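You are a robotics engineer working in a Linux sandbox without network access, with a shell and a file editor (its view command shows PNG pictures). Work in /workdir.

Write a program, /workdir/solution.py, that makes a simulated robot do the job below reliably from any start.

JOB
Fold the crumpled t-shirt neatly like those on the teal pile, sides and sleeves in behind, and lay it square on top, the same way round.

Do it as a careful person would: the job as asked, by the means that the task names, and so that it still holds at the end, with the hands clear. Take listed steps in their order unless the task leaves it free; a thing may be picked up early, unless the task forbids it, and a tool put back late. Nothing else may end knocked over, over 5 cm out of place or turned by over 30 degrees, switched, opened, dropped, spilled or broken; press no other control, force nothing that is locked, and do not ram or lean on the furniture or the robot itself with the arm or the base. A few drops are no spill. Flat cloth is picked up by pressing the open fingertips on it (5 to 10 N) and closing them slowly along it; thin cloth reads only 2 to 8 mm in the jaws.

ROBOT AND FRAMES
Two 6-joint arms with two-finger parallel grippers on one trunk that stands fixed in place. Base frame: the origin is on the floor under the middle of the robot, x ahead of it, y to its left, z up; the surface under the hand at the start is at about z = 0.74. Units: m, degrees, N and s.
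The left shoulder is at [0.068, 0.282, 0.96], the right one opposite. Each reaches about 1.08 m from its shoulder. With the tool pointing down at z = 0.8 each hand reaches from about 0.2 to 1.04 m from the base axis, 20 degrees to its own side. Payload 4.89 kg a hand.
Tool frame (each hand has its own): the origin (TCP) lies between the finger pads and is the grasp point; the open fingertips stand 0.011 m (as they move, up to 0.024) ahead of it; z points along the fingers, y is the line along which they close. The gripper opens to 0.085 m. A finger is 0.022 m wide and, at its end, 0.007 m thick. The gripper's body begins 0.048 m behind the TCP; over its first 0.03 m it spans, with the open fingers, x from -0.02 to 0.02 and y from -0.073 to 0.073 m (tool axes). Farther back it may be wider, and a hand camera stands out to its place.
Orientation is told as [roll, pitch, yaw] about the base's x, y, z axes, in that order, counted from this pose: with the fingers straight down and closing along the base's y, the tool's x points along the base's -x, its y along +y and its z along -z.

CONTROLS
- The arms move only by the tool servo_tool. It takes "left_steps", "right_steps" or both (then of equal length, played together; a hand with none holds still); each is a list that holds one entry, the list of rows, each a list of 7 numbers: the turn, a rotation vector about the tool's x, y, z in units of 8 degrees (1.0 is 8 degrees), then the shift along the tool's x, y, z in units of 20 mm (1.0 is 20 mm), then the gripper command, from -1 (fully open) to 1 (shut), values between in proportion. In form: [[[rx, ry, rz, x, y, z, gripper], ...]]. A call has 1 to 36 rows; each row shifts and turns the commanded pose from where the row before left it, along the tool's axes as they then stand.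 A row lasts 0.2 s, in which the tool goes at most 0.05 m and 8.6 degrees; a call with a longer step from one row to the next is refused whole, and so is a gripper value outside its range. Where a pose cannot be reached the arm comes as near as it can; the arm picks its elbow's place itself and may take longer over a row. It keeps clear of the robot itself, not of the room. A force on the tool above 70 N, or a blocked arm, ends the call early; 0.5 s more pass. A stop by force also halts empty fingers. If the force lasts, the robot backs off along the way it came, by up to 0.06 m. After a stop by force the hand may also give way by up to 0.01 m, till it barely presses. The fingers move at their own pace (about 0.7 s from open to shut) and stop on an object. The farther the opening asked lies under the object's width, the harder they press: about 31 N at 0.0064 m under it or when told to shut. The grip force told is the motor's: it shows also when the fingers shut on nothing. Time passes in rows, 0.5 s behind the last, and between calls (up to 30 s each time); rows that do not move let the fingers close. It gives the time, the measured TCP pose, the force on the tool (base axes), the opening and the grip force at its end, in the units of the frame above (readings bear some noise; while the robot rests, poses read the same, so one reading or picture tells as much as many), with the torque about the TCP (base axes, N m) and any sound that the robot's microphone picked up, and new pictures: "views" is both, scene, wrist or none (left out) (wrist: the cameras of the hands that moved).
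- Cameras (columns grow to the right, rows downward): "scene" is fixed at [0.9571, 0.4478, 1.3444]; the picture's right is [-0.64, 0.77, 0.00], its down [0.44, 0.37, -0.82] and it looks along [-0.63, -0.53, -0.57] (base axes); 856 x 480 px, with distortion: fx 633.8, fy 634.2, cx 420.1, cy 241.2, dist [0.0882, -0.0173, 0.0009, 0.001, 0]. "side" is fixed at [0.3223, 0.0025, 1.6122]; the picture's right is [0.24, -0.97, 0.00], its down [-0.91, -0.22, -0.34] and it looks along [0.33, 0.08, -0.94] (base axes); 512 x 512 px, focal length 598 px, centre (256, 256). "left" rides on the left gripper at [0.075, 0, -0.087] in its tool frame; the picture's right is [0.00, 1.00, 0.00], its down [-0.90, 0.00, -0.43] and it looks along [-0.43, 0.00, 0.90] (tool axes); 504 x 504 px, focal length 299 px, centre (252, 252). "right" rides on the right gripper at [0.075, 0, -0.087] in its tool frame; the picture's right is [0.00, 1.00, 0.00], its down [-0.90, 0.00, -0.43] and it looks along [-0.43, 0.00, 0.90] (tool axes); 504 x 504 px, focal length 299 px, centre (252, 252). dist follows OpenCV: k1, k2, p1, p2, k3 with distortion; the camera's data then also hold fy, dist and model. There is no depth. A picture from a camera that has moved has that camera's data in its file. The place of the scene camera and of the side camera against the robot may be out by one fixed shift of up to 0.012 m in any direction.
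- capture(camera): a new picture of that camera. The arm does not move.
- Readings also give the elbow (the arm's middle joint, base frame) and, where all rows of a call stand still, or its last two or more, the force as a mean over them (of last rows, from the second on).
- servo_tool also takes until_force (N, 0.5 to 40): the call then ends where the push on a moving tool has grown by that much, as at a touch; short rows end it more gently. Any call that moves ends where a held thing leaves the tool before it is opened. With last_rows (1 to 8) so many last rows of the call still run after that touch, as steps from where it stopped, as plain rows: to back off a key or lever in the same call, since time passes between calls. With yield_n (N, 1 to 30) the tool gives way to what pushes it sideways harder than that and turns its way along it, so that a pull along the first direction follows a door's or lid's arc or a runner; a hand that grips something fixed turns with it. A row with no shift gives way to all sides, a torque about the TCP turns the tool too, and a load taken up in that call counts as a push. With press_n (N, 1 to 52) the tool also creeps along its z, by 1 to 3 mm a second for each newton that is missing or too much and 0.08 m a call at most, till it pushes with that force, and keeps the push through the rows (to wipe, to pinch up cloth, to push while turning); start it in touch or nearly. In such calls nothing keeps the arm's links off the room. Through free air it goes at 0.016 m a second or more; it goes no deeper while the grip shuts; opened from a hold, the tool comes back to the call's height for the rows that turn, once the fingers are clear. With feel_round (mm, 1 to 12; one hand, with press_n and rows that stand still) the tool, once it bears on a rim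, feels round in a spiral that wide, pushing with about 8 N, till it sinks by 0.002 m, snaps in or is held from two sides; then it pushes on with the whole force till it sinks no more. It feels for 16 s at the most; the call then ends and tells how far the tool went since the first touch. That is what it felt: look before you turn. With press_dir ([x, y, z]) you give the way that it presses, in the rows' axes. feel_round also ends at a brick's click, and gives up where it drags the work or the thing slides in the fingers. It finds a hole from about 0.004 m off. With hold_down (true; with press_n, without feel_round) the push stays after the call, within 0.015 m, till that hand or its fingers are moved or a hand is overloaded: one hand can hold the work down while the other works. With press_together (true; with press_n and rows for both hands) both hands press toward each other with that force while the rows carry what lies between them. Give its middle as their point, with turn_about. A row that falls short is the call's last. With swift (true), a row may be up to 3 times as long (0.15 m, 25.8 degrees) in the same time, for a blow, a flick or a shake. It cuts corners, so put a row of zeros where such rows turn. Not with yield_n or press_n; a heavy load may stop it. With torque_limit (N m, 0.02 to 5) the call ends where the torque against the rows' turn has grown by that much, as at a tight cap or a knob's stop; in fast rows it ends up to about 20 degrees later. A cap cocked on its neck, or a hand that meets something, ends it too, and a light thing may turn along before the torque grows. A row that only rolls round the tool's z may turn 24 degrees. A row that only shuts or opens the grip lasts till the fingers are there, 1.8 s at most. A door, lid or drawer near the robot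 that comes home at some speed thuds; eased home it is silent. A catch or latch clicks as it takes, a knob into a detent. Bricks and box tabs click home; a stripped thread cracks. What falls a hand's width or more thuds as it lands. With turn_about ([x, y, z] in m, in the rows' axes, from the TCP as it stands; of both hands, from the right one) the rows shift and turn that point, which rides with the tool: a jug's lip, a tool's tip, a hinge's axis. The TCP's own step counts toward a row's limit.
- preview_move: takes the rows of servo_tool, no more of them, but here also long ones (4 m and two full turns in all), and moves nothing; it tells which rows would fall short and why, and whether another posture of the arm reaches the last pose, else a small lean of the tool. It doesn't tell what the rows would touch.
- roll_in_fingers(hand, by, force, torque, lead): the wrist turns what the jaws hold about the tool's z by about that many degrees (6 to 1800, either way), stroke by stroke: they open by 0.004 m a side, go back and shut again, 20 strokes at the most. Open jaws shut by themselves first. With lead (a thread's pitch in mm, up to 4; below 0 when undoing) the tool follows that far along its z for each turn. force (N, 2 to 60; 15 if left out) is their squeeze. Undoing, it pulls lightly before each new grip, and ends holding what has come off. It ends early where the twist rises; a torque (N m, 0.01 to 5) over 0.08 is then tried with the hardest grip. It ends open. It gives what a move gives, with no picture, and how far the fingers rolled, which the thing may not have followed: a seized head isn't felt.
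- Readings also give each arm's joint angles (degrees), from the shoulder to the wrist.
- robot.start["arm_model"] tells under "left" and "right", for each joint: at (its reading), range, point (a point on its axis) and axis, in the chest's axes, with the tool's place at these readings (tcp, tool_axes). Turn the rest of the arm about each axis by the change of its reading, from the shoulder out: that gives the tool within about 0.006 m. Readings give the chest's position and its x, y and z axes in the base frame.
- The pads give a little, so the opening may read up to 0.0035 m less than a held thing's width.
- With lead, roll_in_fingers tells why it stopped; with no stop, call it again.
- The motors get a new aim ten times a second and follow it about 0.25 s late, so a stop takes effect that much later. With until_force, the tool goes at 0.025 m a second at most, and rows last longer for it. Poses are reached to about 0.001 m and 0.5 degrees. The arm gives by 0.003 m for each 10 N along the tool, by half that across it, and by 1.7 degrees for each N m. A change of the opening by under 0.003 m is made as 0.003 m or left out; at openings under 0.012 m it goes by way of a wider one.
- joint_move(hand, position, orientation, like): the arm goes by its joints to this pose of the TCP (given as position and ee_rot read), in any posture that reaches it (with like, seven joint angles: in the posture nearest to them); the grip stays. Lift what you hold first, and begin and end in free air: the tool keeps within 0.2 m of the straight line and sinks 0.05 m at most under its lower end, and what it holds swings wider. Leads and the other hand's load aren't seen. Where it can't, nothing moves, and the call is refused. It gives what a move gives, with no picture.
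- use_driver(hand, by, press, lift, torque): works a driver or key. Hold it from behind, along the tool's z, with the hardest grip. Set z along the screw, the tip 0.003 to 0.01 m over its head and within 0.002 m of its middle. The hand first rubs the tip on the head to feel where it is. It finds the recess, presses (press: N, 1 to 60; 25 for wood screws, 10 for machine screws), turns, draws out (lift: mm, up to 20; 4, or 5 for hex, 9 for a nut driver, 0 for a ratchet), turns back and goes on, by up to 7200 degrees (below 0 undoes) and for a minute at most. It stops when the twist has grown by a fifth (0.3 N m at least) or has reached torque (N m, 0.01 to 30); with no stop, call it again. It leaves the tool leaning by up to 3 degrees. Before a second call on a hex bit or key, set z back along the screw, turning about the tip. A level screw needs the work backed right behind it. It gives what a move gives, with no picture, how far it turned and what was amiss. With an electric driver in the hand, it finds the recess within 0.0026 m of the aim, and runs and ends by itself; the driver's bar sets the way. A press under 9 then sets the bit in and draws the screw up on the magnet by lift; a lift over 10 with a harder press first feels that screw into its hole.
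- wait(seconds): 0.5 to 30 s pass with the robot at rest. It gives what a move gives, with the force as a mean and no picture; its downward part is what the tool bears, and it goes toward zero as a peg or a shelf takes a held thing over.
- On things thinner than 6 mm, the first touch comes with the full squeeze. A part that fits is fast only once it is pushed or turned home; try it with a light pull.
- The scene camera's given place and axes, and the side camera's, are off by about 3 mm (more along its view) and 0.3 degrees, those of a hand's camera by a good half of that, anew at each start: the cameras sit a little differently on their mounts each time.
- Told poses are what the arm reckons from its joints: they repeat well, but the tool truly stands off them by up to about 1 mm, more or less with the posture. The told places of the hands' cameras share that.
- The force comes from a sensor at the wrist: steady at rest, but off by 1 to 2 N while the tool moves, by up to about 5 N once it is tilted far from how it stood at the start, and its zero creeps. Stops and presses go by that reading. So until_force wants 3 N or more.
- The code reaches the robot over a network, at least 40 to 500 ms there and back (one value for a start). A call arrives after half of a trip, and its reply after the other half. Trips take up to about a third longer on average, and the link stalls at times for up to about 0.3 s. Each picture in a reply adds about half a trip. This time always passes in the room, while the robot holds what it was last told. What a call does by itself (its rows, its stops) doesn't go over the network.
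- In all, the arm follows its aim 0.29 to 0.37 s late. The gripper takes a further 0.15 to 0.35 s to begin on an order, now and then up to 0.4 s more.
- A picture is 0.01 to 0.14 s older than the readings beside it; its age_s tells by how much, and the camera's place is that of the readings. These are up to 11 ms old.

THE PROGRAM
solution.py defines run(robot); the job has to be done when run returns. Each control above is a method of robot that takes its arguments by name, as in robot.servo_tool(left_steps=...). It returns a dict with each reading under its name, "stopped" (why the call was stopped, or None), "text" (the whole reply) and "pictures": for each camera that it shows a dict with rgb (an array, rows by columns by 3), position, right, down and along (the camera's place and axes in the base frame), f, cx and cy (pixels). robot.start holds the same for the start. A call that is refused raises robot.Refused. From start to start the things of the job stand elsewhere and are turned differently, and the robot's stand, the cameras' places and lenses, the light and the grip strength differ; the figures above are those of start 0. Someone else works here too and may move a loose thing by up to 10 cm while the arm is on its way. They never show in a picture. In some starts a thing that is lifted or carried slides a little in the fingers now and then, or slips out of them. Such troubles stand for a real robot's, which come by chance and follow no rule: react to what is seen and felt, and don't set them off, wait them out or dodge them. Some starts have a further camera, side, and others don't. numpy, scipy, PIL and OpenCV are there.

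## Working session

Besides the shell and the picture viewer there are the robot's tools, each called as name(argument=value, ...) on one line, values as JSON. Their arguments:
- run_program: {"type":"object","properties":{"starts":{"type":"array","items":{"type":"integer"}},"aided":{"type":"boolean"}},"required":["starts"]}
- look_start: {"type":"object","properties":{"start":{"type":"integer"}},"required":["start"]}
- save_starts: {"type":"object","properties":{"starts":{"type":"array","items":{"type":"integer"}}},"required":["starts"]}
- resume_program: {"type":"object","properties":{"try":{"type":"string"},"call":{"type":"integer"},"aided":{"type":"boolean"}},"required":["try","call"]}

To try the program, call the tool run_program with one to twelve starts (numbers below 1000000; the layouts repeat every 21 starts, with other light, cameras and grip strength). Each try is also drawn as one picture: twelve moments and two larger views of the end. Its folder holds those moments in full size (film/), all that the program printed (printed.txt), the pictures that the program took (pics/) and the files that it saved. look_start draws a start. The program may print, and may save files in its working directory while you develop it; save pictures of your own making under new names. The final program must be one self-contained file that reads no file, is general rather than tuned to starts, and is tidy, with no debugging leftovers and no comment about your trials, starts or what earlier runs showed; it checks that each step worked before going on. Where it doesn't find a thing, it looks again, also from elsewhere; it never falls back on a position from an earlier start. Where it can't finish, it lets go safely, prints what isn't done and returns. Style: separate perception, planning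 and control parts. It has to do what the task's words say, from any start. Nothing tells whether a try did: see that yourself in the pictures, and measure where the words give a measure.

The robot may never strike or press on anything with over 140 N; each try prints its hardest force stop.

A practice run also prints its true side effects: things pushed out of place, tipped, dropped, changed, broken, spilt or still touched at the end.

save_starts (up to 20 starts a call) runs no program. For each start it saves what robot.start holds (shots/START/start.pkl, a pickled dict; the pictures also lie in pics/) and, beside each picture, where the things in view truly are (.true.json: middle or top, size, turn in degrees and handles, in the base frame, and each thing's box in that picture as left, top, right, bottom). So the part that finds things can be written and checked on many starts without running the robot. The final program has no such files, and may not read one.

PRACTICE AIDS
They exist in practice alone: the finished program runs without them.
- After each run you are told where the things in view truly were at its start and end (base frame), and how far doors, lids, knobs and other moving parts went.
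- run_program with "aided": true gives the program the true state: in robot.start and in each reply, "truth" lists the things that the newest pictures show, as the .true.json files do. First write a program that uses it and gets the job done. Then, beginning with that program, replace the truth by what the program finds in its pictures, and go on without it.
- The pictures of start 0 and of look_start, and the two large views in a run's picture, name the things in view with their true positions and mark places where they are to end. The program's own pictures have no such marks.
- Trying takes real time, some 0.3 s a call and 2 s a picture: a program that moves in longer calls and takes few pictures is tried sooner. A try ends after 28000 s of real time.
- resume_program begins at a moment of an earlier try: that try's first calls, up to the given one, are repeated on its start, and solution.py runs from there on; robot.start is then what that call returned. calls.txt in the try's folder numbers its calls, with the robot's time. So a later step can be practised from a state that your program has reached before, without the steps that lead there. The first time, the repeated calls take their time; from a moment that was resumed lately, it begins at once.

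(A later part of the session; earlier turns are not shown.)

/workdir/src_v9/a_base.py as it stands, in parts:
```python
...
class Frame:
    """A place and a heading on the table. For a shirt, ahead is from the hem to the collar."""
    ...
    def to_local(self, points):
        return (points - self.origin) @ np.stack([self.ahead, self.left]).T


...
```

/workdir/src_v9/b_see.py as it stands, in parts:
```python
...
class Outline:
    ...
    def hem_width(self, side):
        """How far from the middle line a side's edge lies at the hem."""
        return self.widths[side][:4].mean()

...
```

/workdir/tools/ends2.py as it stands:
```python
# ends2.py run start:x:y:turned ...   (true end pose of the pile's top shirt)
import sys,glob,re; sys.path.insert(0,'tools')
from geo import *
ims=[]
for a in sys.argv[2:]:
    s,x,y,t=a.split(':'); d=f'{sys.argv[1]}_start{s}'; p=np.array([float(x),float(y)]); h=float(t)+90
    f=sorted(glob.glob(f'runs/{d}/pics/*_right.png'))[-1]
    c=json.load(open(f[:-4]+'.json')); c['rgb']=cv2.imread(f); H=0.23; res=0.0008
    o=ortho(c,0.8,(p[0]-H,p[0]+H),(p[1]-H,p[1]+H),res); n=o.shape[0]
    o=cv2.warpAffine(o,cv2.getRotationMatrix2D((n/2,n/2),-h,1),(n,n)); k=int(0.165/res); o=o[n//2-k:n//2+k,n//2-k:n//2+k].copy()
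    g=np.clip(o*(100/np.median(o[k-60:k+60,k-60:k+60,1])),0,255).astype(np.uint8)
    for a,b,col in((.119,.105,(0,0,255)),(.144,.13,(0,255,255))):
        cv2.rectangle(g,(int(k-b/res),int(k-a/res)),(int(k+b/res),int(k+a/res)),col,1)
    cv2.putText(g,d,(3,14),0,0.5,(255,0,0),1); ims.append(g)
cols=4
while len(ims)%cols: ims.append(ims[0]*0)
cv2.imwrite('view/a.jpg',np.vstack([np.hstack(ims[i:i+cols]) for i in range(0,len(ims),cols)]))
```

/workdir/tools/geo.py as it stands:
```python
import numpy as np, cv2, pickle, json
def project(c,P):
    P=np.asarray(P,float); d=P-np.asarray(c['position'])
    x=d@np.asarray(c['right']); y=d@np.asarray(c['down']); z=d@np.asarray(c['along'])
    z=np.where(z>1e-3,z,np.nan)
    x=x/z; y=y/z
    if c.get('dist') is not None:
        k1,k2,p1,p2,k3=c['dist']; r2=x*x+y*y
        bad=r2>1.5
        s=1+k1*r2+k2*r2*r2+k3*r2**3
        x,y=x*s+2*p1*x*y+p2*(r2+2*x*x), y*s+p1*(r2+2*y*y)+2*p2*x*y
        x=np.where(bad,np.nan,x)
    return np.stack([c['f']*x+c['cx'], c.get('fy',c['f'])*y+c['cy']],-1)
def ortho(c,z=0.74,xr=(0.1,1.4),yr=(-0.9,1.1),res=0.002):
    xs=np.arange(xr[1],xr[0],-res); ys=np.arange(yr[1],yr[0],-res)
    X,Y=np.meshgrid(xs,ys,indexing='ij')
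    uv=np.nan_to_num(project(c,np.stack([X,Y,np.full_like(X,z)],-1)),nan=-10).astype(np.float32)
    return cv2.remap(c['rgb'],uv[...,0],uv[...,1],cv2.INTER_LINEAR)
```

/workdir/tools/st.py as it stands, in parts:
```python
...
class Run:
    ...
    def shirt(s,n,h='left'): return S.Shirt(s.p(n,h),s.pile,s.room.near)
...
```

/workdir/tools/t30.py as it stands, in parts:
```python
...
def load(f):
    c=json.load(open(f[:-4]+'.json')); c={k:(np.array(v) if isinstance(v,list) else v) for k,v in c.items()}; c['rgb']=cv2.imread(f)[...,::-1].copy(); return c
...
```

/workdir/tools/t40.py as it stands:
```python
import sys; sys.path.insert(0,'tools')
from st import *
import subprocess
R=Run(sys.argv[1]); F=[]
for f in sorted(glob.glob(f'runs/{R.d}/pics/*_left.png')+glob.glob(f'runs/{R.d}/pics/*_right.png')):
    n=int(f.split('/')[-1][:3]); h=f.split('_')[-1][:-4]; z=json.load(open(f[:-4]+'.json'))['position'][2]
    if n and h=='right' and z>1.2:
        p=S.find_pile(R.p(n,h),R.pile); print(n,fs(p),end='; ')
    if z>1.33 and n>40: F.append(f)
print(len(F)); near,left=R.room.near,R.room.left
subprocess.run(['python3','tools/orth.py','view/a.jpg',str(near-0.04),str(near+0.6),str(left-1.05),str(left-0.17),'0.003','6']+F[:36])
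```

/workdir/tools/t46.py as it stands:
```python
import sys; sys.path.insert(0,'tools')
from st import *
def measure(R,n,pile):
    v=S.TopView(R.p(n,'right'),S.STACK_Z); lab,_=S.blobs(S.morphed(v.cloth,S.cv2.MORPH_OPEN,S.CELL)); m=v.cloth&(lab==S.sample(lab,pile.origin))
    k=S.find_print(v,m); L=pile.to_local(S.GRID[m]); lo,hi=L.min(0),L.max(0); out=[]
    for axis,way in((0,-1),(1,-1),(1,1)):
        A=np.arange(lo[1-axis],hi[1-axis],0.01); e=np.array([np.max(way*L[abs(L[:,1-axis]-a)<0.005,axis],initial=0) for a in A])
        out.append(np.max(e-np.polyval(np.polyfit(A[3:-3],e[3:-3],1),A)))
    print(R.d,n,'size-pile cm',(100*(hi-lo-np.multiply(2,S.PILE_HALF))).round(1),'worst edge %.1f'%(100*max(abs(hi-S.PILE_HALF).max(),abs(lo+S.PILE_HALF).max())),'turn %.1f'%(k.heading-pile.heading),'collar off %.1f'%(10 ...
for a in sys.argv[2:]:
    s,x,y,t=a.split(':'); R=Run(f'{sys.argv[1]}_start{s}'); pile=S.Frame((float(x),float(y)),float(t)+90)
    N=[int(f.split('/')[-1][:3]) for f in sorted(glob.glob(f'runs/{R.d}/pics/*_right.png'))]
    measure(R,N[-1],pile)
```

run_program(starts=[63,65,73,75,79,80,88,95,98,2010,500010,777778])

```text
start 63: the program ran to its end; ended at 198 s after 48 calls; force stops 0; side effects: none; picture: runs/040_start63/film.png
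truly, at the start (base frame, m): teal t-shirt middle [0.633, 0.031, 0.766], its own corners (two of the hem, then the upper outer ends) [[0.579, 0.006, 0.746], [0.603, 0.054, 0.742], [0.644, -0.002, 0.741], [0.627, 0.177, 0.747]], the middle of its top edge [0.672, 0.071, 0.742], 20% lying open; folded teal t-shirt middle [0.587, -0.219, 0.771], turned -82.0 degrees; folded teal t-shirt middle [0.599, -0.207, 0.75], turned -84.0 degrees
truly, at the end (base frame, m): teal t-shirt middle [0.583, -0.217, 0.795], its own corners (two of the hem, then the upper outer ends) [[0.69, -0.144, 0.786], [0.69, -0.259, 0.8], [0.599, -0.229, 0.804], [0.632, -0.214, 0.786]], the middle of its top edge [0.699, -0.191, 0.783], 28% lying open; folded teal t-shirt middle [0.587, -0.219, 0.771], turned -82.0 degrees; folded teal t-shirt middle [0.599, -0.207, 0.75], turned -84.0 degrees
The t-shirt lies folded on the pile.

start 65: the program ran to its end; ended at 198 s after 48 calls; force stops 0; side effects: none; picture: runs/040_start65/film.png
truly, at the start (base frame, m): teal t-shirt middle [0.518, 0.02, 0.766], its own corners (two of the hem, then the upper outer ends) [[0.463, -0.003, 0.746], [0.489, 0.044, 0.742], [0.528, -0.013, 0.741], [0.515, 0.166, 0.747]], the middle of its top edge [0.557, 0.059, 0.742], 21% lying open; folded teal t-shirt middle [0.505, -0.364, 0.771], turned -70.0 degrees; folded teal t-shirt middle [0.514, -0.353, 0.75], turned -72.0 degrees
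truly, at the end (base frame, m): teal t-shirt middle [0.491, -0.367, 0.795], its own corners (two of the hem, then the upper outer ends) [[0.573, -0.286, 0.795], [0.591, -0.372, 0.8], [0.528, -0.328, 0.789], [0.549, -0.4, 0.803]], the middle of its top edge [0.604, -0.322, 0.783], 28% lying open; folded teal t-shirt middle [0.505, -0.364, 0.771], turned -70.0 degrees; folded teal t-shirt middle [0.514, -0.353, 0.75], turned -72.0 degrees
The t-shirt lies folded on the pile.

start 73: the program ran to its end; ended at 222 s after 48 calls; force stops 0; side effects: none; picture: runs/040_start73/film.png
truly, at the start (base frame, m): teal t-shirt middle [0.692, 0.181, 0.766], its own corners (two of the hem, then the upper outer ends) [[0.641, 0.15, 0.746], [0.66, 0.2, 0.742], [0.706, 0.149, 0.741], [0.669, 0.325, 0.747]], the middle of its top edge [0.726, 0.225, 0.742], 20% lying open; folded teal t-shirt middle [0.688, -0.086, 0.771], turned -84.0 degrees; folded teal t-shirt middle [0.7, -0.077, 0.75], turned -87.0 degrees
truly, at the end (base frame, m): teal t-shirt middle [0.677, -0.088, 0.795], its own corners (two of the hem, then the upper outer ends) [[0.789, 0.014, 0.79], [0.762, -0.132, 0.81], [0.729, -0.075, 0.787], [0.734, -0.113, 0.798]], the middle of its top edge [0.791, -0.073, 0.785], 28% lying open; folded teal t-shirt middle [0.688, -0.086, 0.771], turned -84.0 degrees; folded teal t-shirt middle [0.7, -0.077, 0.75], turned -87.0 degrees
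The t-shirt lies folded on the pile.

start 75: the program ran to its end; ended at 200 s after 48 calls; force stops 0; side effects: none; picture: runs/040_start75/film.png
truly, at the start (base frame, m): teal t-shirt middle [0.769, 0.331, 0.766], its own corners (two of the hem, then the upper outer ends) [[0.727, 0.289, 0.746], [0.734, 0.342, 0.742], [0.791, 0.303, 0.741], [0.713, 0.466, 0.747]], the middle of its top edge [0.792, 0.381, 0.742], 20% lying open; folded teal t-shirt middle [0.808, -0.065, 0.771], turned -65.0 degrees; folded teal t-shirt middle [0.815, -0.056, 0.75], turned -68.0 degrees
truly, at the end (base frame, m): teal t-shirt middle [0.805, -0.063, 0.795], its own corners (two of the hem, then the upper outer ends) [[0.895, 0.037, 0.791], [0.922, -0.076, 0.789], [0.835, -0.015, 0.792], [0.847, -0.088, 0.792]], the middle of its top edge [0.903, -0.003, 0.792], 27% lying open; folded teal t-shirt middle [0.807, -0.065, 0.771], turned -65.0 degrees; folded teal t-shirt middle [0.815, -0.056, 0.75], turned -68.0 degrees
The t-shirt lies folded on the pile.

start 79: the program ran to its end; ended at 227 s after 55 calls; force stops 0; side effects: none; picture: runs/040_start79/film.png
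truly, at the start (base frame, m): teal t-shirt middle [0.803, 0.268, 0.766], its own corners (two of the hem, then the upper outer ends) [[0.751, 0.239, 0.746], [0.773, 0.288, 0.742], [0.817, 0.235, 0.741], [0.788, 0.413, 0.747]], the middle of its top edge [0.84, 0.31, 0.742], 20% lying open; folded teal t-shirt middle [0.677, -0.075, 0.771], turned -95.0 degrees; folded teal t-shirt middle [0.686, -0.077, 0.75], turned -97.0 degrees
truly, at the end (base frame, m): teal t-shirt middle [0.677, -0.079, 0.794], its own corners (two of the hem, then the upper outer ends) [[0.803, -0.022, 0.786], [0.778, -0.138, 0.79], [0.741, -0.069, 0.793], [0.726, -0.122, 0.794]], the middle of its top edge [0.793, -0.069, 0.787], 28% lying open; folded teal t-shirt middle [0.677, -0.075, 0.771], turned -95.0 degrees; folded teal t-shirt middle [0.686, -0.077, 0.75], turned -97.0 degrees
The t-shirt lies folded on the pile.

start 80: the program ran to its end; ended at 1320 s after 304 calls; force stops 0; side effects: none; picture: runs/040_start80/film.png
truly, at the start (base frame, m): teal t-shirt middle [0.829, 0.39, 0.766], its own corners (two of the hem, then the upper outer ends) [[0.78, 0.356, 0.746], [0.796, 0.408, 0.742], [0.846, 0.359, 0.741], [0.798, 0.533, 0.747]], the middle of its top edge [0.861, 0.436, 0.742], 20% lying open; folded teal t-shirt middle [0.697, 0.049, 0.771], turned -93.0 degrees; folded teal t-shirt middle [0.706, 0.049, 0.75], turned -96.0 degrees
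truly, at the end (base frame, m): teal t-shirt middle [0.846, 0.406, 0.746], its own corners (two of the hem, then the upper outer ends) [[0.902, 0.092, 0.75], [0.772, 0.368, 0.742], [0.964, 0.671, 0.751], [0.605, 0.331, 0.743]], the middle of its top edge [0.772, 0.566, 0.742], 61% lying open; folded teal t-shirt middle [0.697, 0.049, 0.771], turned -93.0 degrees; folded teal t-shirt middle [0.706, 0.049, 0.75], turned -96.0 degrees
A step did not work: the right hand holds no cloth.
Not done: the t-shirt does not lie folded on the pile.

start 88: the program ran to its end; ended at 313 s after 70 calls; force stops 0; side effects: none; picture: runs/040_start88/film.png
truly, at the start (base frame, m): teal t-shirt middle [0.853, 0.307, 0.767], its own corners (two of the hem, then the upper outer ends) [[0.796, 0.289, 0.746], [0.827, 0.333, 0.742], [0.859, 0.272, 0.741], [0.866, 0.452, 0.747]], the middle of its top edge [0.897, 0.341, 0.742], 20% lying open
truly, at the end (base frame, m): teal t-shirt middle [0.809, 0.033, 0.796], its own corners (two of the hem, then the upper outer ends) [[0.891, 0.134, 0.786], [0.893, 0.027, 0.81], [0.849, 0.065, 0.79], [0.849, 0.037, 0.798]], the middle of its top edge [0.911, 0.085, 0.784], 28% lying open; folded teal t-shirt middle [0.816, 0.041, 0.771], turned -63.0 degrees; folded teal t-shirt middle [0.823, 0.05, 0.75], turned -66.0 degrees
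The t-shirt lies folded on the pile.

start 95: the program ran to its end; ended at 194 s after 48 calls; force stops 0; side effects: none; picture: runs/040_start95/film.png
truly, at the start (base frame, m): teal t-shirt middle [0.415, 0.069, 0.766], its own corners (two of the hem, then the upper outer ends) [[0.363, 0.038, 0.746], [0.383, 0.088, 0.742], [0.429, 0.037, 0.741], [0.393, 0.213, 0.747]], the middle of its top edge [0.449, 0.112, 0.742], 20% lying open; folded teal t-shirt middle [0.517, -0.323, 0.771], turned -74.0 degrees; folded teal t-shirt middle [0.527, -0.31, 0.75], turned -77.0 degrees
truly, at the end (base frame, m): teal t-shirt middle [0.506, -0.322, 0.797], its own corners (two of the hem, then the upper outer ends) [[0.576, -0.224, 0.783], [0.606, -0.343, 0.808], [0.534, -0.318, 0.801], [0.537, -0.3, 0.789]], the middle of its top edge [0.619, -0.282, 0.784], 28% lying open; folded teal t-shirt middle [0.517, -0.323, 0.771], turned -74.0 degrees; folded teal t-shirt middle [0.527, -0.31, 0.75], turned -77.0 degrees
The t-shirt lies folded on the pile.

start 98: the program ran to its end; ended at 290 s after 70 calls; force stops 0; side effects: none; picture: runs/040_start98/film.png
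truly, at the start (base frame, m): teal t-shirt middle [0.741, 0.222, 0.766], its own corners (two of the hem, then the upper outer ends) [[0.683, 0.205, 0.746], [0.715, 0.249, 0.742], [0.746, 0.187, 0.741], [0.757, 0.367, 0.747]], the middle of its top edge [0.785, 0.255, 0.742], 20% lying open; folded teal t-shirt middle [0.778, -0.124, 0.771], turned -106.0 degrees; folded teal t-shirt middle [0.787, -0.125, 0.75], turned -109.0 degrees
truly, at the end (base frame, m): teal t-shirt middle [0.777, -0.127, 0.796], its own corners (two of the hem, then the upper outer ends) [[0.895, -0.125, 0.792], [0.85, -0.217, 0.788], [0.821, -0.116, 0.793], [0.831, -0.178, 0.802]], the middle of its top edge [0.891, -0.163, 0.782], 28% lying open; folded teal t-shirt middle [0.778, -0.124, 0.771], turned -106.0 degrees; folded teal t-shirt middle [0.787, -0.125, 0.75], turned -109.0 degrees
The t-shirt lies folded on the pile.

start 2010: the program ran to its end; ended at 181 s after 48 calls; force stops 0; side effects: none; picture: runs/040_start2010/film.png
truly, at the start (base frame, m): teal t-shirt middle [0.495, -0.041, 0.766], its own corners (two of the hem, then the upper outer ends) [[0.443, -0.071, 0.746], [0.463, -0.021, 0.742], [0.508, -0.073, 0.741], [0.476, 0.104, 0.747]], the middle of its top edge [0.53, 0.001, 0.742], 20% lying open; folded teal t-shirt middle [0.482, -0.278, 0.771], turned -99.0 degrees; folded teal t-shirt middle [0.491, -0.283, 0.75], turned -102.0 degrees
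truly, at the end (base frame, m): teal t-shirt middle [0.473, -0.285, 0.796], its own corners (two of the hem, then the upper outer ends) [[0.601, -0.253, 0.786], [0.568, -0.398, 0.786], [0.477, -0.299, 0.799], [0.491, -0.305, 0.8]], the middle of its top edge [0.593, -0.294, 0.783], 28% lying open; folded teal t-shirt middle [0.482, -0.278, 0.771], turned -99.0 degrees; folded teal t-shirt middle [0.491, -0.283, 0.75], turned -102.0 degrees
The t-shirt lies folded on the pile.

start 500010: the program ran to its end; ended at 206 s after 48 calls; force stops 0; side effects: none; picture: runs/040_start500010/film.png
truly, at the start (base frame, m): teal t-shirt middle [0.633, 0.031, 0.766], its own corners (two of the hem, then the upper outer ends) [[0.579, 0.006, 0.746], [0.603, 0.054, 0.742], [0.644, -0.002, 0.741], [0.627, 0.177, 0.747]], the middle of its top edge [0.672, 0.071, 0.742], 20% lying open; folded teal t-shirt middle [0.587, -0.219, 0.771], turned -82.0 degrees; folded teal t-shirt middle [0.599, -0.207, 0.75], turned -84.0 degrees
truly, at the end (base frame, m): teal t-shirt middle [0.579, -0.219, 0.795], its own corners (two of the hem, then the upper outer ends) [[0.693, -0.137, 0.786], [0.699, -0.258, 0.789], [0.618, -0.202, 0.79], [0.62, -0.246, 0.793]], the middle of its top edge [0.691, -0.197, 0.787], 28% lying open; folded teal t-shirt middle [0.587, -0.219, 0.771], turned -82.0 degrees; folded teal t-shirt middle [0.599, -0.207, 0.75], turned -84.0 degrees
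The t-shirt lies folded on the pile.

start 777778: the program ran to its end; ended at 200 s after 54 calls; force stops 0; side effects: none; picture: runs/040_start777778/film.png
truly, at the start (base frame, m): teal t-shirt middle [0.838, 0.317, 0.766], its own corners (two of the hem, then the upper outer ends) [[0.778, 0.314, 0.746], [0.819, 0.349, 0.742], [0.836, 0.282, 0.741], [0.886, 0.455, 0.747]], the middle of its top edge [0.889, 0.339, 0.742], 20% lying open; folded teal t-shirt middle [0.716, -0.076, 0.771], turned -92.0 degrees; folded teal t-shirt middle [0.725, -0.074, 0.75], turned -94.0 degrees
truly, at the end (base frame, m): teal t-shirt middle [0.713, -0.076, 0.795], its own corners (two of the hem, then the upper outer ends) [[0.834, -0.021, 0.784], [0.824, -0.136, 0.789], [0.738, -0.095, 0.803], [0.733, -0.105, 0.797]], the middle of its top edge [0.831, -0.071, 0.783], 27% lying open; folded teal t-shirt middle [0.716, -0.076, 0.771], turned -92.0 degrees; folded teal t-shirt middle [0.725, -0.074, 0.75], turned -94.0 degrees
The t-shirt lies folded on the pile.
```

```bash
cd /workdir; md5sum solution.py; A="63:.587:-.219:-82 65:.505:-.364:-70 73:.688:-.086:-84 75:.807:-.065:-65 79:.677:-.075:-95 88:.816:.041:-63 95:.517:-.323:-74 98:.778:-.124:-106 2010:.482:-.278:-99 500010:.587:-.219:-82 777778:.716:-.076:-92"; python3 tools/t46.py 040 $A; python3 tools/ends2.py 040 $A; cp view/a.jpg view/ends40.jpg; sed -i 's/and n>40/and n>1/' tools/t40.py; python3 tools/t40.py 040_start80 | tail -c 300
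```

```text
622a93c6e680dc47685e7ec47cf15995  solution.py
040_start63 68 size-pile cm [0.7 0.4] worst edge 0.6 turn 1.0 collar off 0.2 sticks 0.4
040_start65 71 size-pile cm [0.9 0.8] worst edge 1.6 turn -1.0 collar off -0.7 sticks 0.5
040_start73 70 size-pile cm [0.1 1.9] worst edge 1.3 turn -1.5 collar off -0.8 sticks 0.3
040_start75 69 size-pile cm [0.5 0. ] worst edge 0.7 turn 2.0 collar off 0.1 sticks 0.2
040_start79 79 size-pile cm [0.1 2. ] worst edge 1.3 turn 3.5 collar off 0.5 sticks 0.4
040_start88 99 size-pile cm [-0.1  0.7] worst edge 1.0 turn 2.0 collar off -0.5 sticks 0.2
040_start95 69 size-pile cm [0.7 1.5] worst edge 1.8 turn -1.5 collar off -0.7 sticks 0.5
040_start98 97 size-pile cm [1.5 0.7] worst edge 1.9 turn -3.5 collar off -0.1 sticks 0.3
040_start2010 69 size-pile cm [0.6 1.3] worst edge 2.0 turn -0.5 collar off 0.5 sticks 0.5
040_start500010 71 size-pile cm [0.  1.6] worst edge 0.8 turn -1.5 collar off -0.1 sticks 0.4
040_start777778 75 size-pile cm [-0.1 -0.5] worst edge 0.4 turn 3.0 collar off -0.6 sticks 0.6
-4.0); 282 None; 288 ([0.695, 0.05], -4.0); 296 ([0.695, 0.05], -3.5); 298 ([0.697, 0.05], -4.0); 299 None; 305 ([0.695, 0.05], -4.0); 313 ([0.695, 0.05], -4.0); 322 ([0.695, 0.05], -3.5); 330 ([0.695, 0.05], -3.5); 340 ([0.695, 0.05], -4.0); 349 ([0.695, 0.05], -3.5); 358 ([0.697, 0.05], -4.0); 47
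```

View /workdir/view/ends40.jpg

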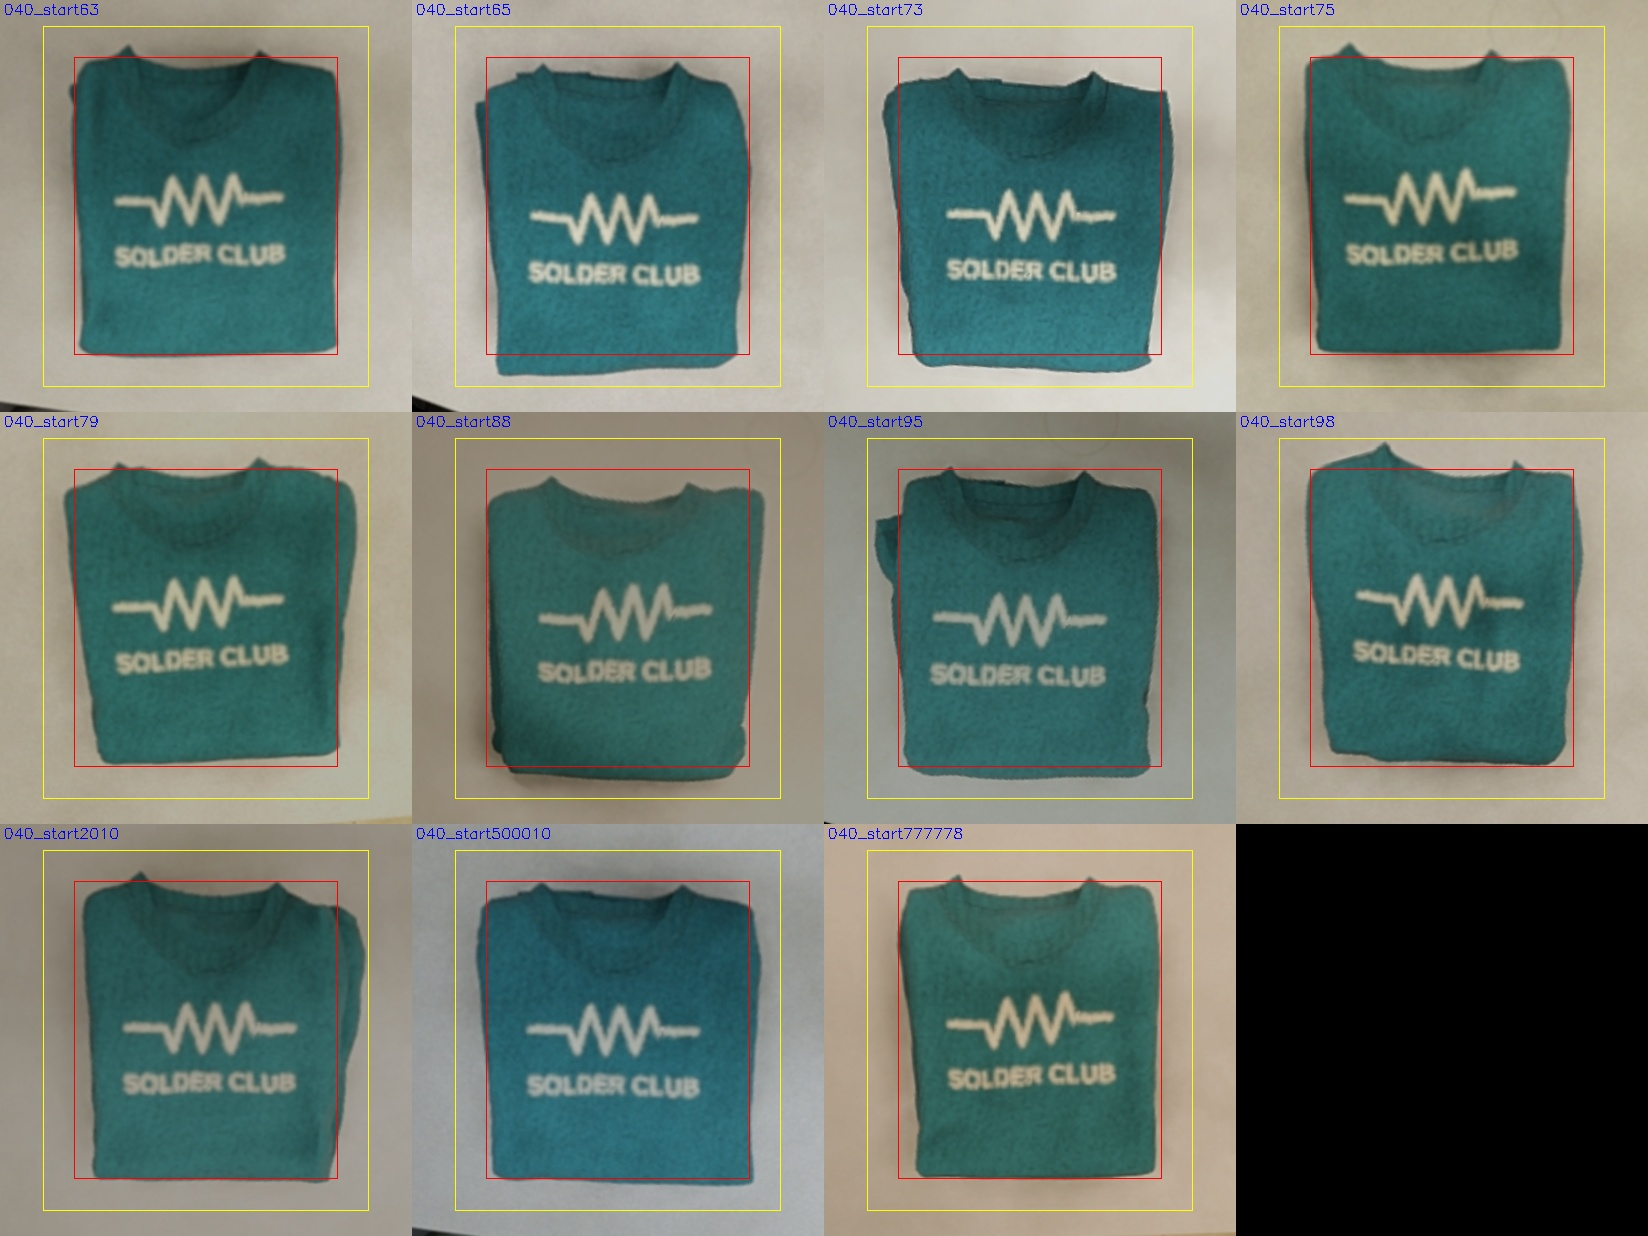

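View /workdir/view/a.jpg

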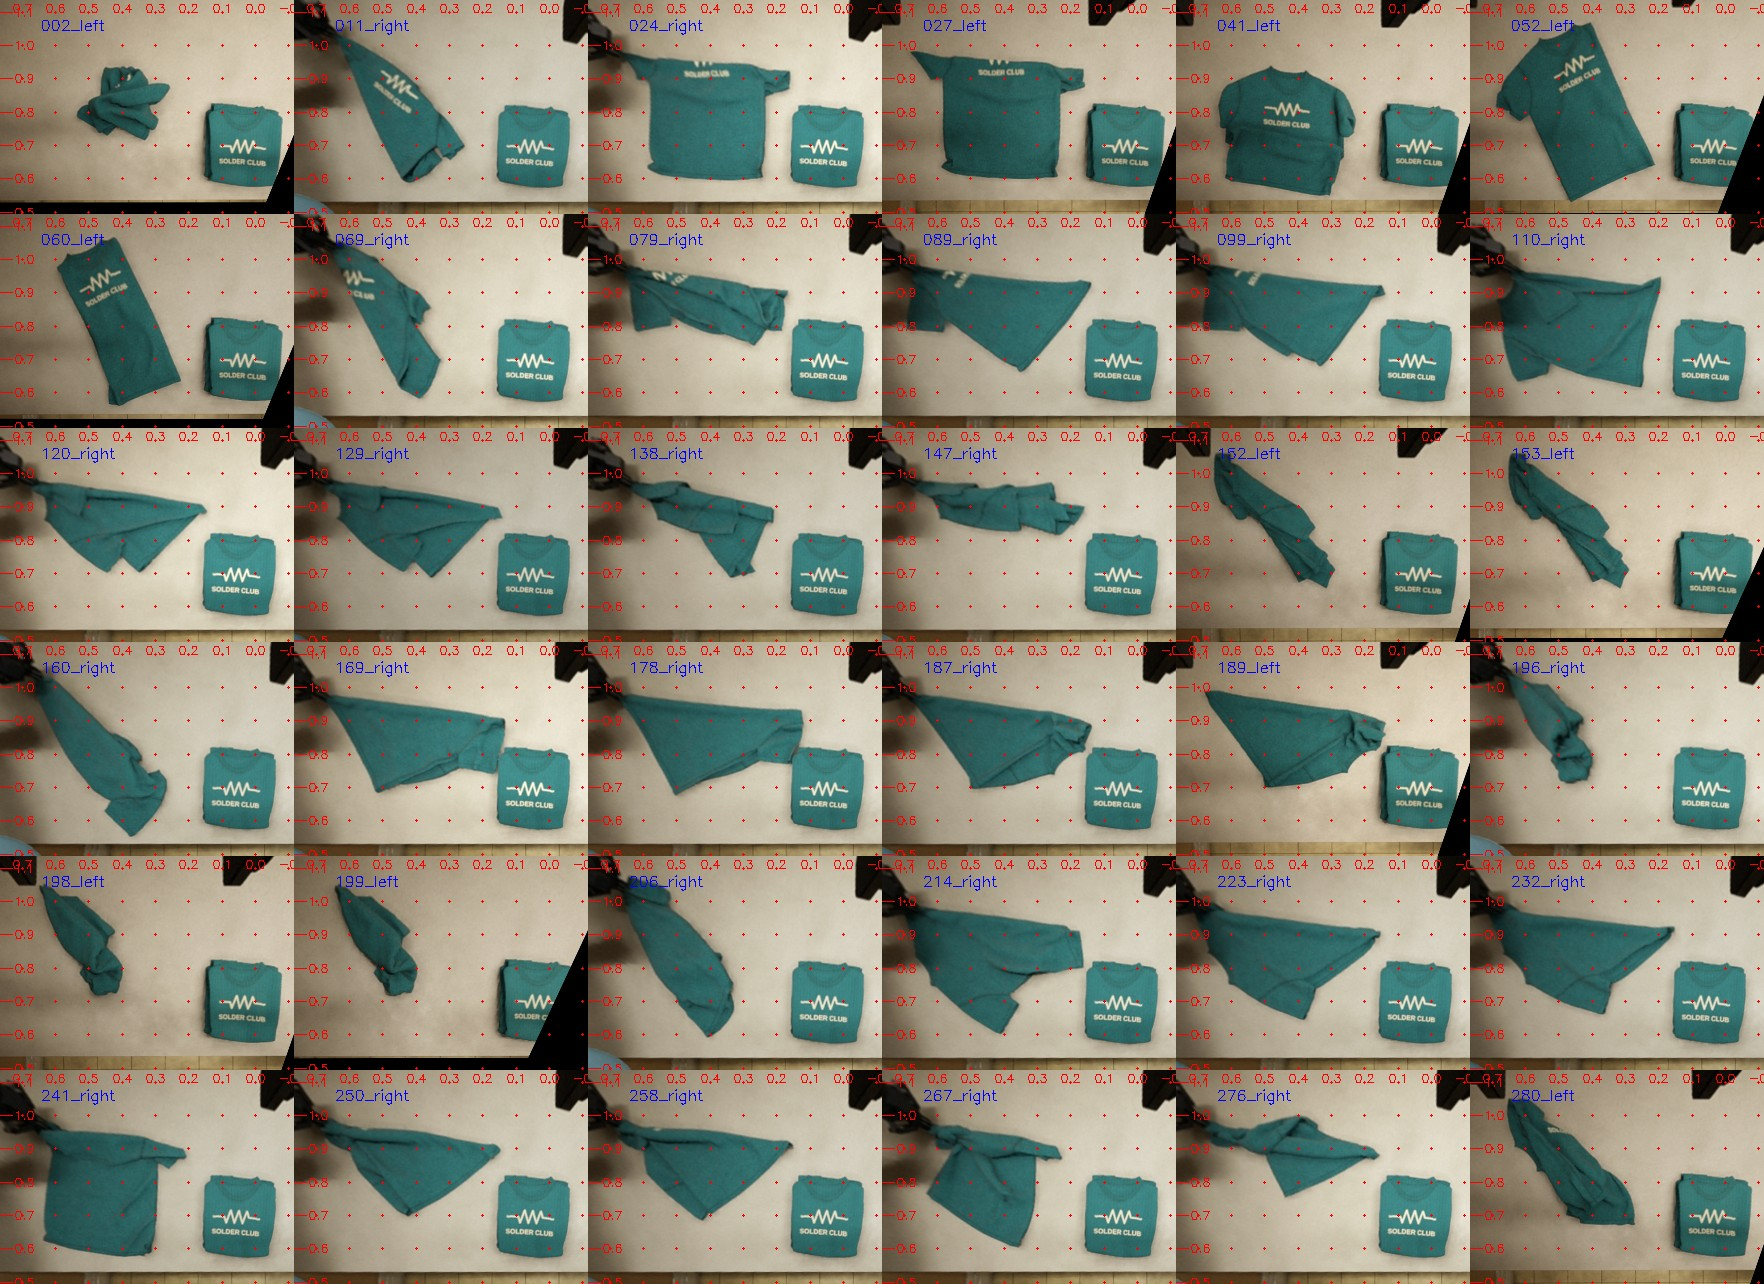

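```bash
cd /workdir; python3 tools/st.py 040_start80 52 60; cat > tools/t48.py <<'E'
import sys; sys.path.insert(0,'tools')
from st import *
R=Run('040_start80'); o=R.shirt(60).outline; print({h:(o.hem_width(h).round(3),o.widths[h][:10].round(3)) for h in S.HANDS})
T={'039':'64:.716:-.076:-92:.833:-.03:.821:-.125 66:.655:-.054:-103:.779:-.018:.746:-.132 68:.637:-.415:-98:.737:-.417:.708:-.482 69:.799:.083:-72:.885:.203:.913:.019 70:.72:-.367:-73:.798:-.305:.814:-.391 71:.867:-.072:-97:.956:-.064:.964:-.122 72:.488:-.232:-59:.545:-.154:.598:-.231 76:.653:.01:-104:.767:.017:.741:-.087 78:.482:-.278:-99:.598:-.252:.573:-.346 81:.649:-.378:-88:.753:-.338:.764:-.461 82:.595:-.364:-81:.685:-.308:.698:-.412 1007:.601:-.127:-95:.719:-.096:.702:-.19',
'040':'63:.587:-.219:-82:.69:-.144:.69:-.259 65:.505:-.364:-70:.573:-.286:.591:-.372 73:.688:-.086:-84:.789:.014:.762:-.132 75:.807:-.065:-65:.895:.037:.922:-.076 79:.677:-.075:-95:.803:-.022:.778:-.138 88:.816:.041:-63:.891:.134:.893:.027 95:.517:-.323:-74:.576:-.224:.606:-.343 98:.778:-.124:-106:.895:-.125:.85:-.217 2010:.482:-.278:-99:.601:-.253:.568:-.398 500010:.587:-.219:-82:.693:-.137:.699:-.258 777778:.716:-.076:-92:.834:-.021:.824:-.136'}
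X=[]
for run,L in T.items():
  for a in L.split():
    s,*v=a.split(':'); x,y,t,*c=map(float,v); R=Run(f'{run}_start{s}'); true=S.Frame((x,y),t+90); C=true.to_local(np.reshape(c,(2,2)))
    K=[int(f.split('/')[-1][:3]) for f in sorted(glob.glob(f'runs/{R.d}/pics/*_left.png')) if json.load(open(f[:-4]+'.json'))['position'][2]>1.33]
    o=R.shirt(K[-1]).outline
    if o.overhangs: o=R.shirt(K[-2]).outline
    w=[o.hem_width(h) for h in S.HANDS]; X.append((*w,C[0,1],-C[1,1]))
    print(R.d,'hem L %.3f R %.3f sum %.3f'%(*w,sum(w)),'| corners L %.3f R %.3f span %.3f'%(C[0,1],-C[1,1],C[0,1]-C[1,1]))
X=np.array(X); print(X.mean(0).round(3),X.std(0).round(3)); print(np.corrcoef(X.T).round(2)); print('sum',np.polyfit(X[:,0]+X[:,1],X[:,2]+X[:,3],1))
E
python3 tools/t48.py; grep -h "^SIDE_FOLD" src_v*/a_base.py | cut -c1-40 | paste - -; python3 - <<'E'
import cv2,numpy as np
ims=[cv2.resize(cv2.imread(f'/workdir/runs/040_start80/pics/{n}_left.png')[0:300,100:400],(600,600),interpolation=cv2.INTER_CUBIC) for n in('052','060')]
cv2.imwrite('/workdir/view/a.jpg',np.hstack(ims))
E
```

```text
0.5360000000000004 1.3000000000000012 0.9360000000000015 ([0.697, 0.046], -4.0)
52 SHIRT area 0.132 whole True mark ([0.938, 0.454], 27.5) hem None corners [[0.642, 0.222], [0.538, 0.466]]
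  OUTLINE collar 0.115 length 0.364 spread True | left print 0.230 hem 0.178 min 0.189 out 0.032 tucked False | right print 0.090 hem 0.070 min 0.074 out 0.003 tucked True
60 SHIRT area 0.092 whole True mark ([0.934, 0.466], 26.5) hem None corners [[0.638, 0.23], [0.57, 0.436]]
  OUTLINE collar 0.110 length 0.364 spread True | left print 0.096 hem 0.127 min 0.099 out 0.016 tucked False | right print 0.094 hem 0.083 min 0.080 out 0.003 tucked True
{'left': (np.float64(0.137), array([0.14 , 0.14 , 0.136, 0.133, 0.128, 0.121, 0.115, 0.115, 0.115,
       0.114])), 'right': (np.float64(0.081), array([0.08 , 0.081, 0.081, 0.082, 0.083, 0.084, 0.085, 0.086, 0.087,
       0.087]))}
039_start64 hem L 0.110 R 0.087 sum 0.197 | corners L 0.050 R 0.045 span 0.095
039_start66 hem L 0.102 R 0.079 sum 0.181 | corners L 0.063 R 0.056 span 0.119
039_start68 hem L 0.101 R 0.088 sum 0.189 | corners L 0.012 R 0.056 span 0.068
039_start69 hem L 0.094 R 0.096 sum 0.190 | corners L 0.088 R 0.096 span 0.184
039_start70 hem L 0.109 R 0.092 sum 0.201 | corners L 0.036 R 0.050 span 0.087
039_start71 hem L 0.101 R 0.087 sum 0.188 | corners L 0.019 R 0.038 span 0.057
039_start72 hem L 0.112 R 0.084 sum 0.197 | corners L 0.038 R 0.056 span 0.093
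039_start76 hem L 0.097 R 0.094 sum 0.191 | corners L 0.034 R 0.073 span 0.107
039_start78 hem L 0.099 R 0.093 sum 0.192 | corners L 0.044 R 0.053 span 0.097
039_start81 hem L 0.101 R 0.092 sum 0.193 | corners L 0.036 R 0.087 span 0.123
039_start82 hem L 0.103 R 0.094 sum 0.197 | corners L 0.041 R 0.064 span 0.105
039_start1007 hem L 0.105 R 0.094 sum 0.199 | corners L 0.041 R 0.054 span 0.095
040_start63 hem L 0.111 R 0.089 sum 0.200 | corners L 0.060 R 0.054 span 0.114
040_start65 hem L 0.097 R 0.090 sum 0.187 | corners L 0.050 R 0.037 span 0.087
040_start73 hem L 0.113 R 0.086 sum 0.199 | corners L 0.089 R 0.053 span 0.142
040_start75 hem L 0.115 R 0.084 sum 0.199 | corners L 0.055 R 0.059 span 0.114
040_start79 hem L 0.108 R 0.090 sum 0.198 | corners L 0.064 R 0.054 span 0.118
040_start88 hem L 0.108 R 0.088 sum 0.196 | corners L 0.049 R 0.047 span 0.096
040_start95 hem L 0.108 R 0.082 sum 0.190 | corners L 0.079 R 0.044 span 0.123
040_start98 hem L 0.090 R 0.097 sum 0.187 | corners L 0.031 R 0.070 span 0.101
040_start2010 hem L 0.107 R 0.093 sum 0.200 | corners L 0.043 R 0.105 span 0.148
040_start500010 hem L 0.108 R 0.088 sum 0.196 | corners L 0.066 R 0.054 span 0.121
040_start777778 hem L 0.102 R 0.086 sum 0.189 | corners L 0.059 R 0.056 span 0.115
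[0.104 0.089 0.05  0.059] [0.006 0.005 0.019 0.017]
[[ 1.   -0.57  0.26 -0.29]
 [-0.57  1.   -0.26  0.5 ]
 [ 0.26 -0.26  1.    0.05]
 [-0.29  0.5   0.05  1.  ]]
sum [ 0.57592397 -0.00249553]
SIDE_FOLD = 0.101           # the side f	SIDE_FOLD = 0.101           # the side f
SIDE_FOLD_AT_HEM = 0.095    # a little l	SIDE_FOLD = 0.101           # the side f
SIDE_FOLD_AT_HEM = 0.095    # a little l	SIDE_FOLD = 0.099           # the side f
SIDE_FOLD_AT_HEM = 0.095    # a little l	SIDE_FOLD = 0.094           # the side f
SIDE_FOLD_AT_HEM = 0.095	SIDE_FOLD = 0.094           # the side f
SIDE_FOLD_AT_HEM = 0.095	SIDE_FOLD = 0.094           # the side f
SIDE_FOLD_AT_HEM = 0.095	SIDE_FOLD = 0.094           # the side f
SIDE_FOLD_AT_HEM = 0.095	SIDE_FOLD = 0.094           # the side f
SIDE_FOLD_AT_HEM = 0.095	
```

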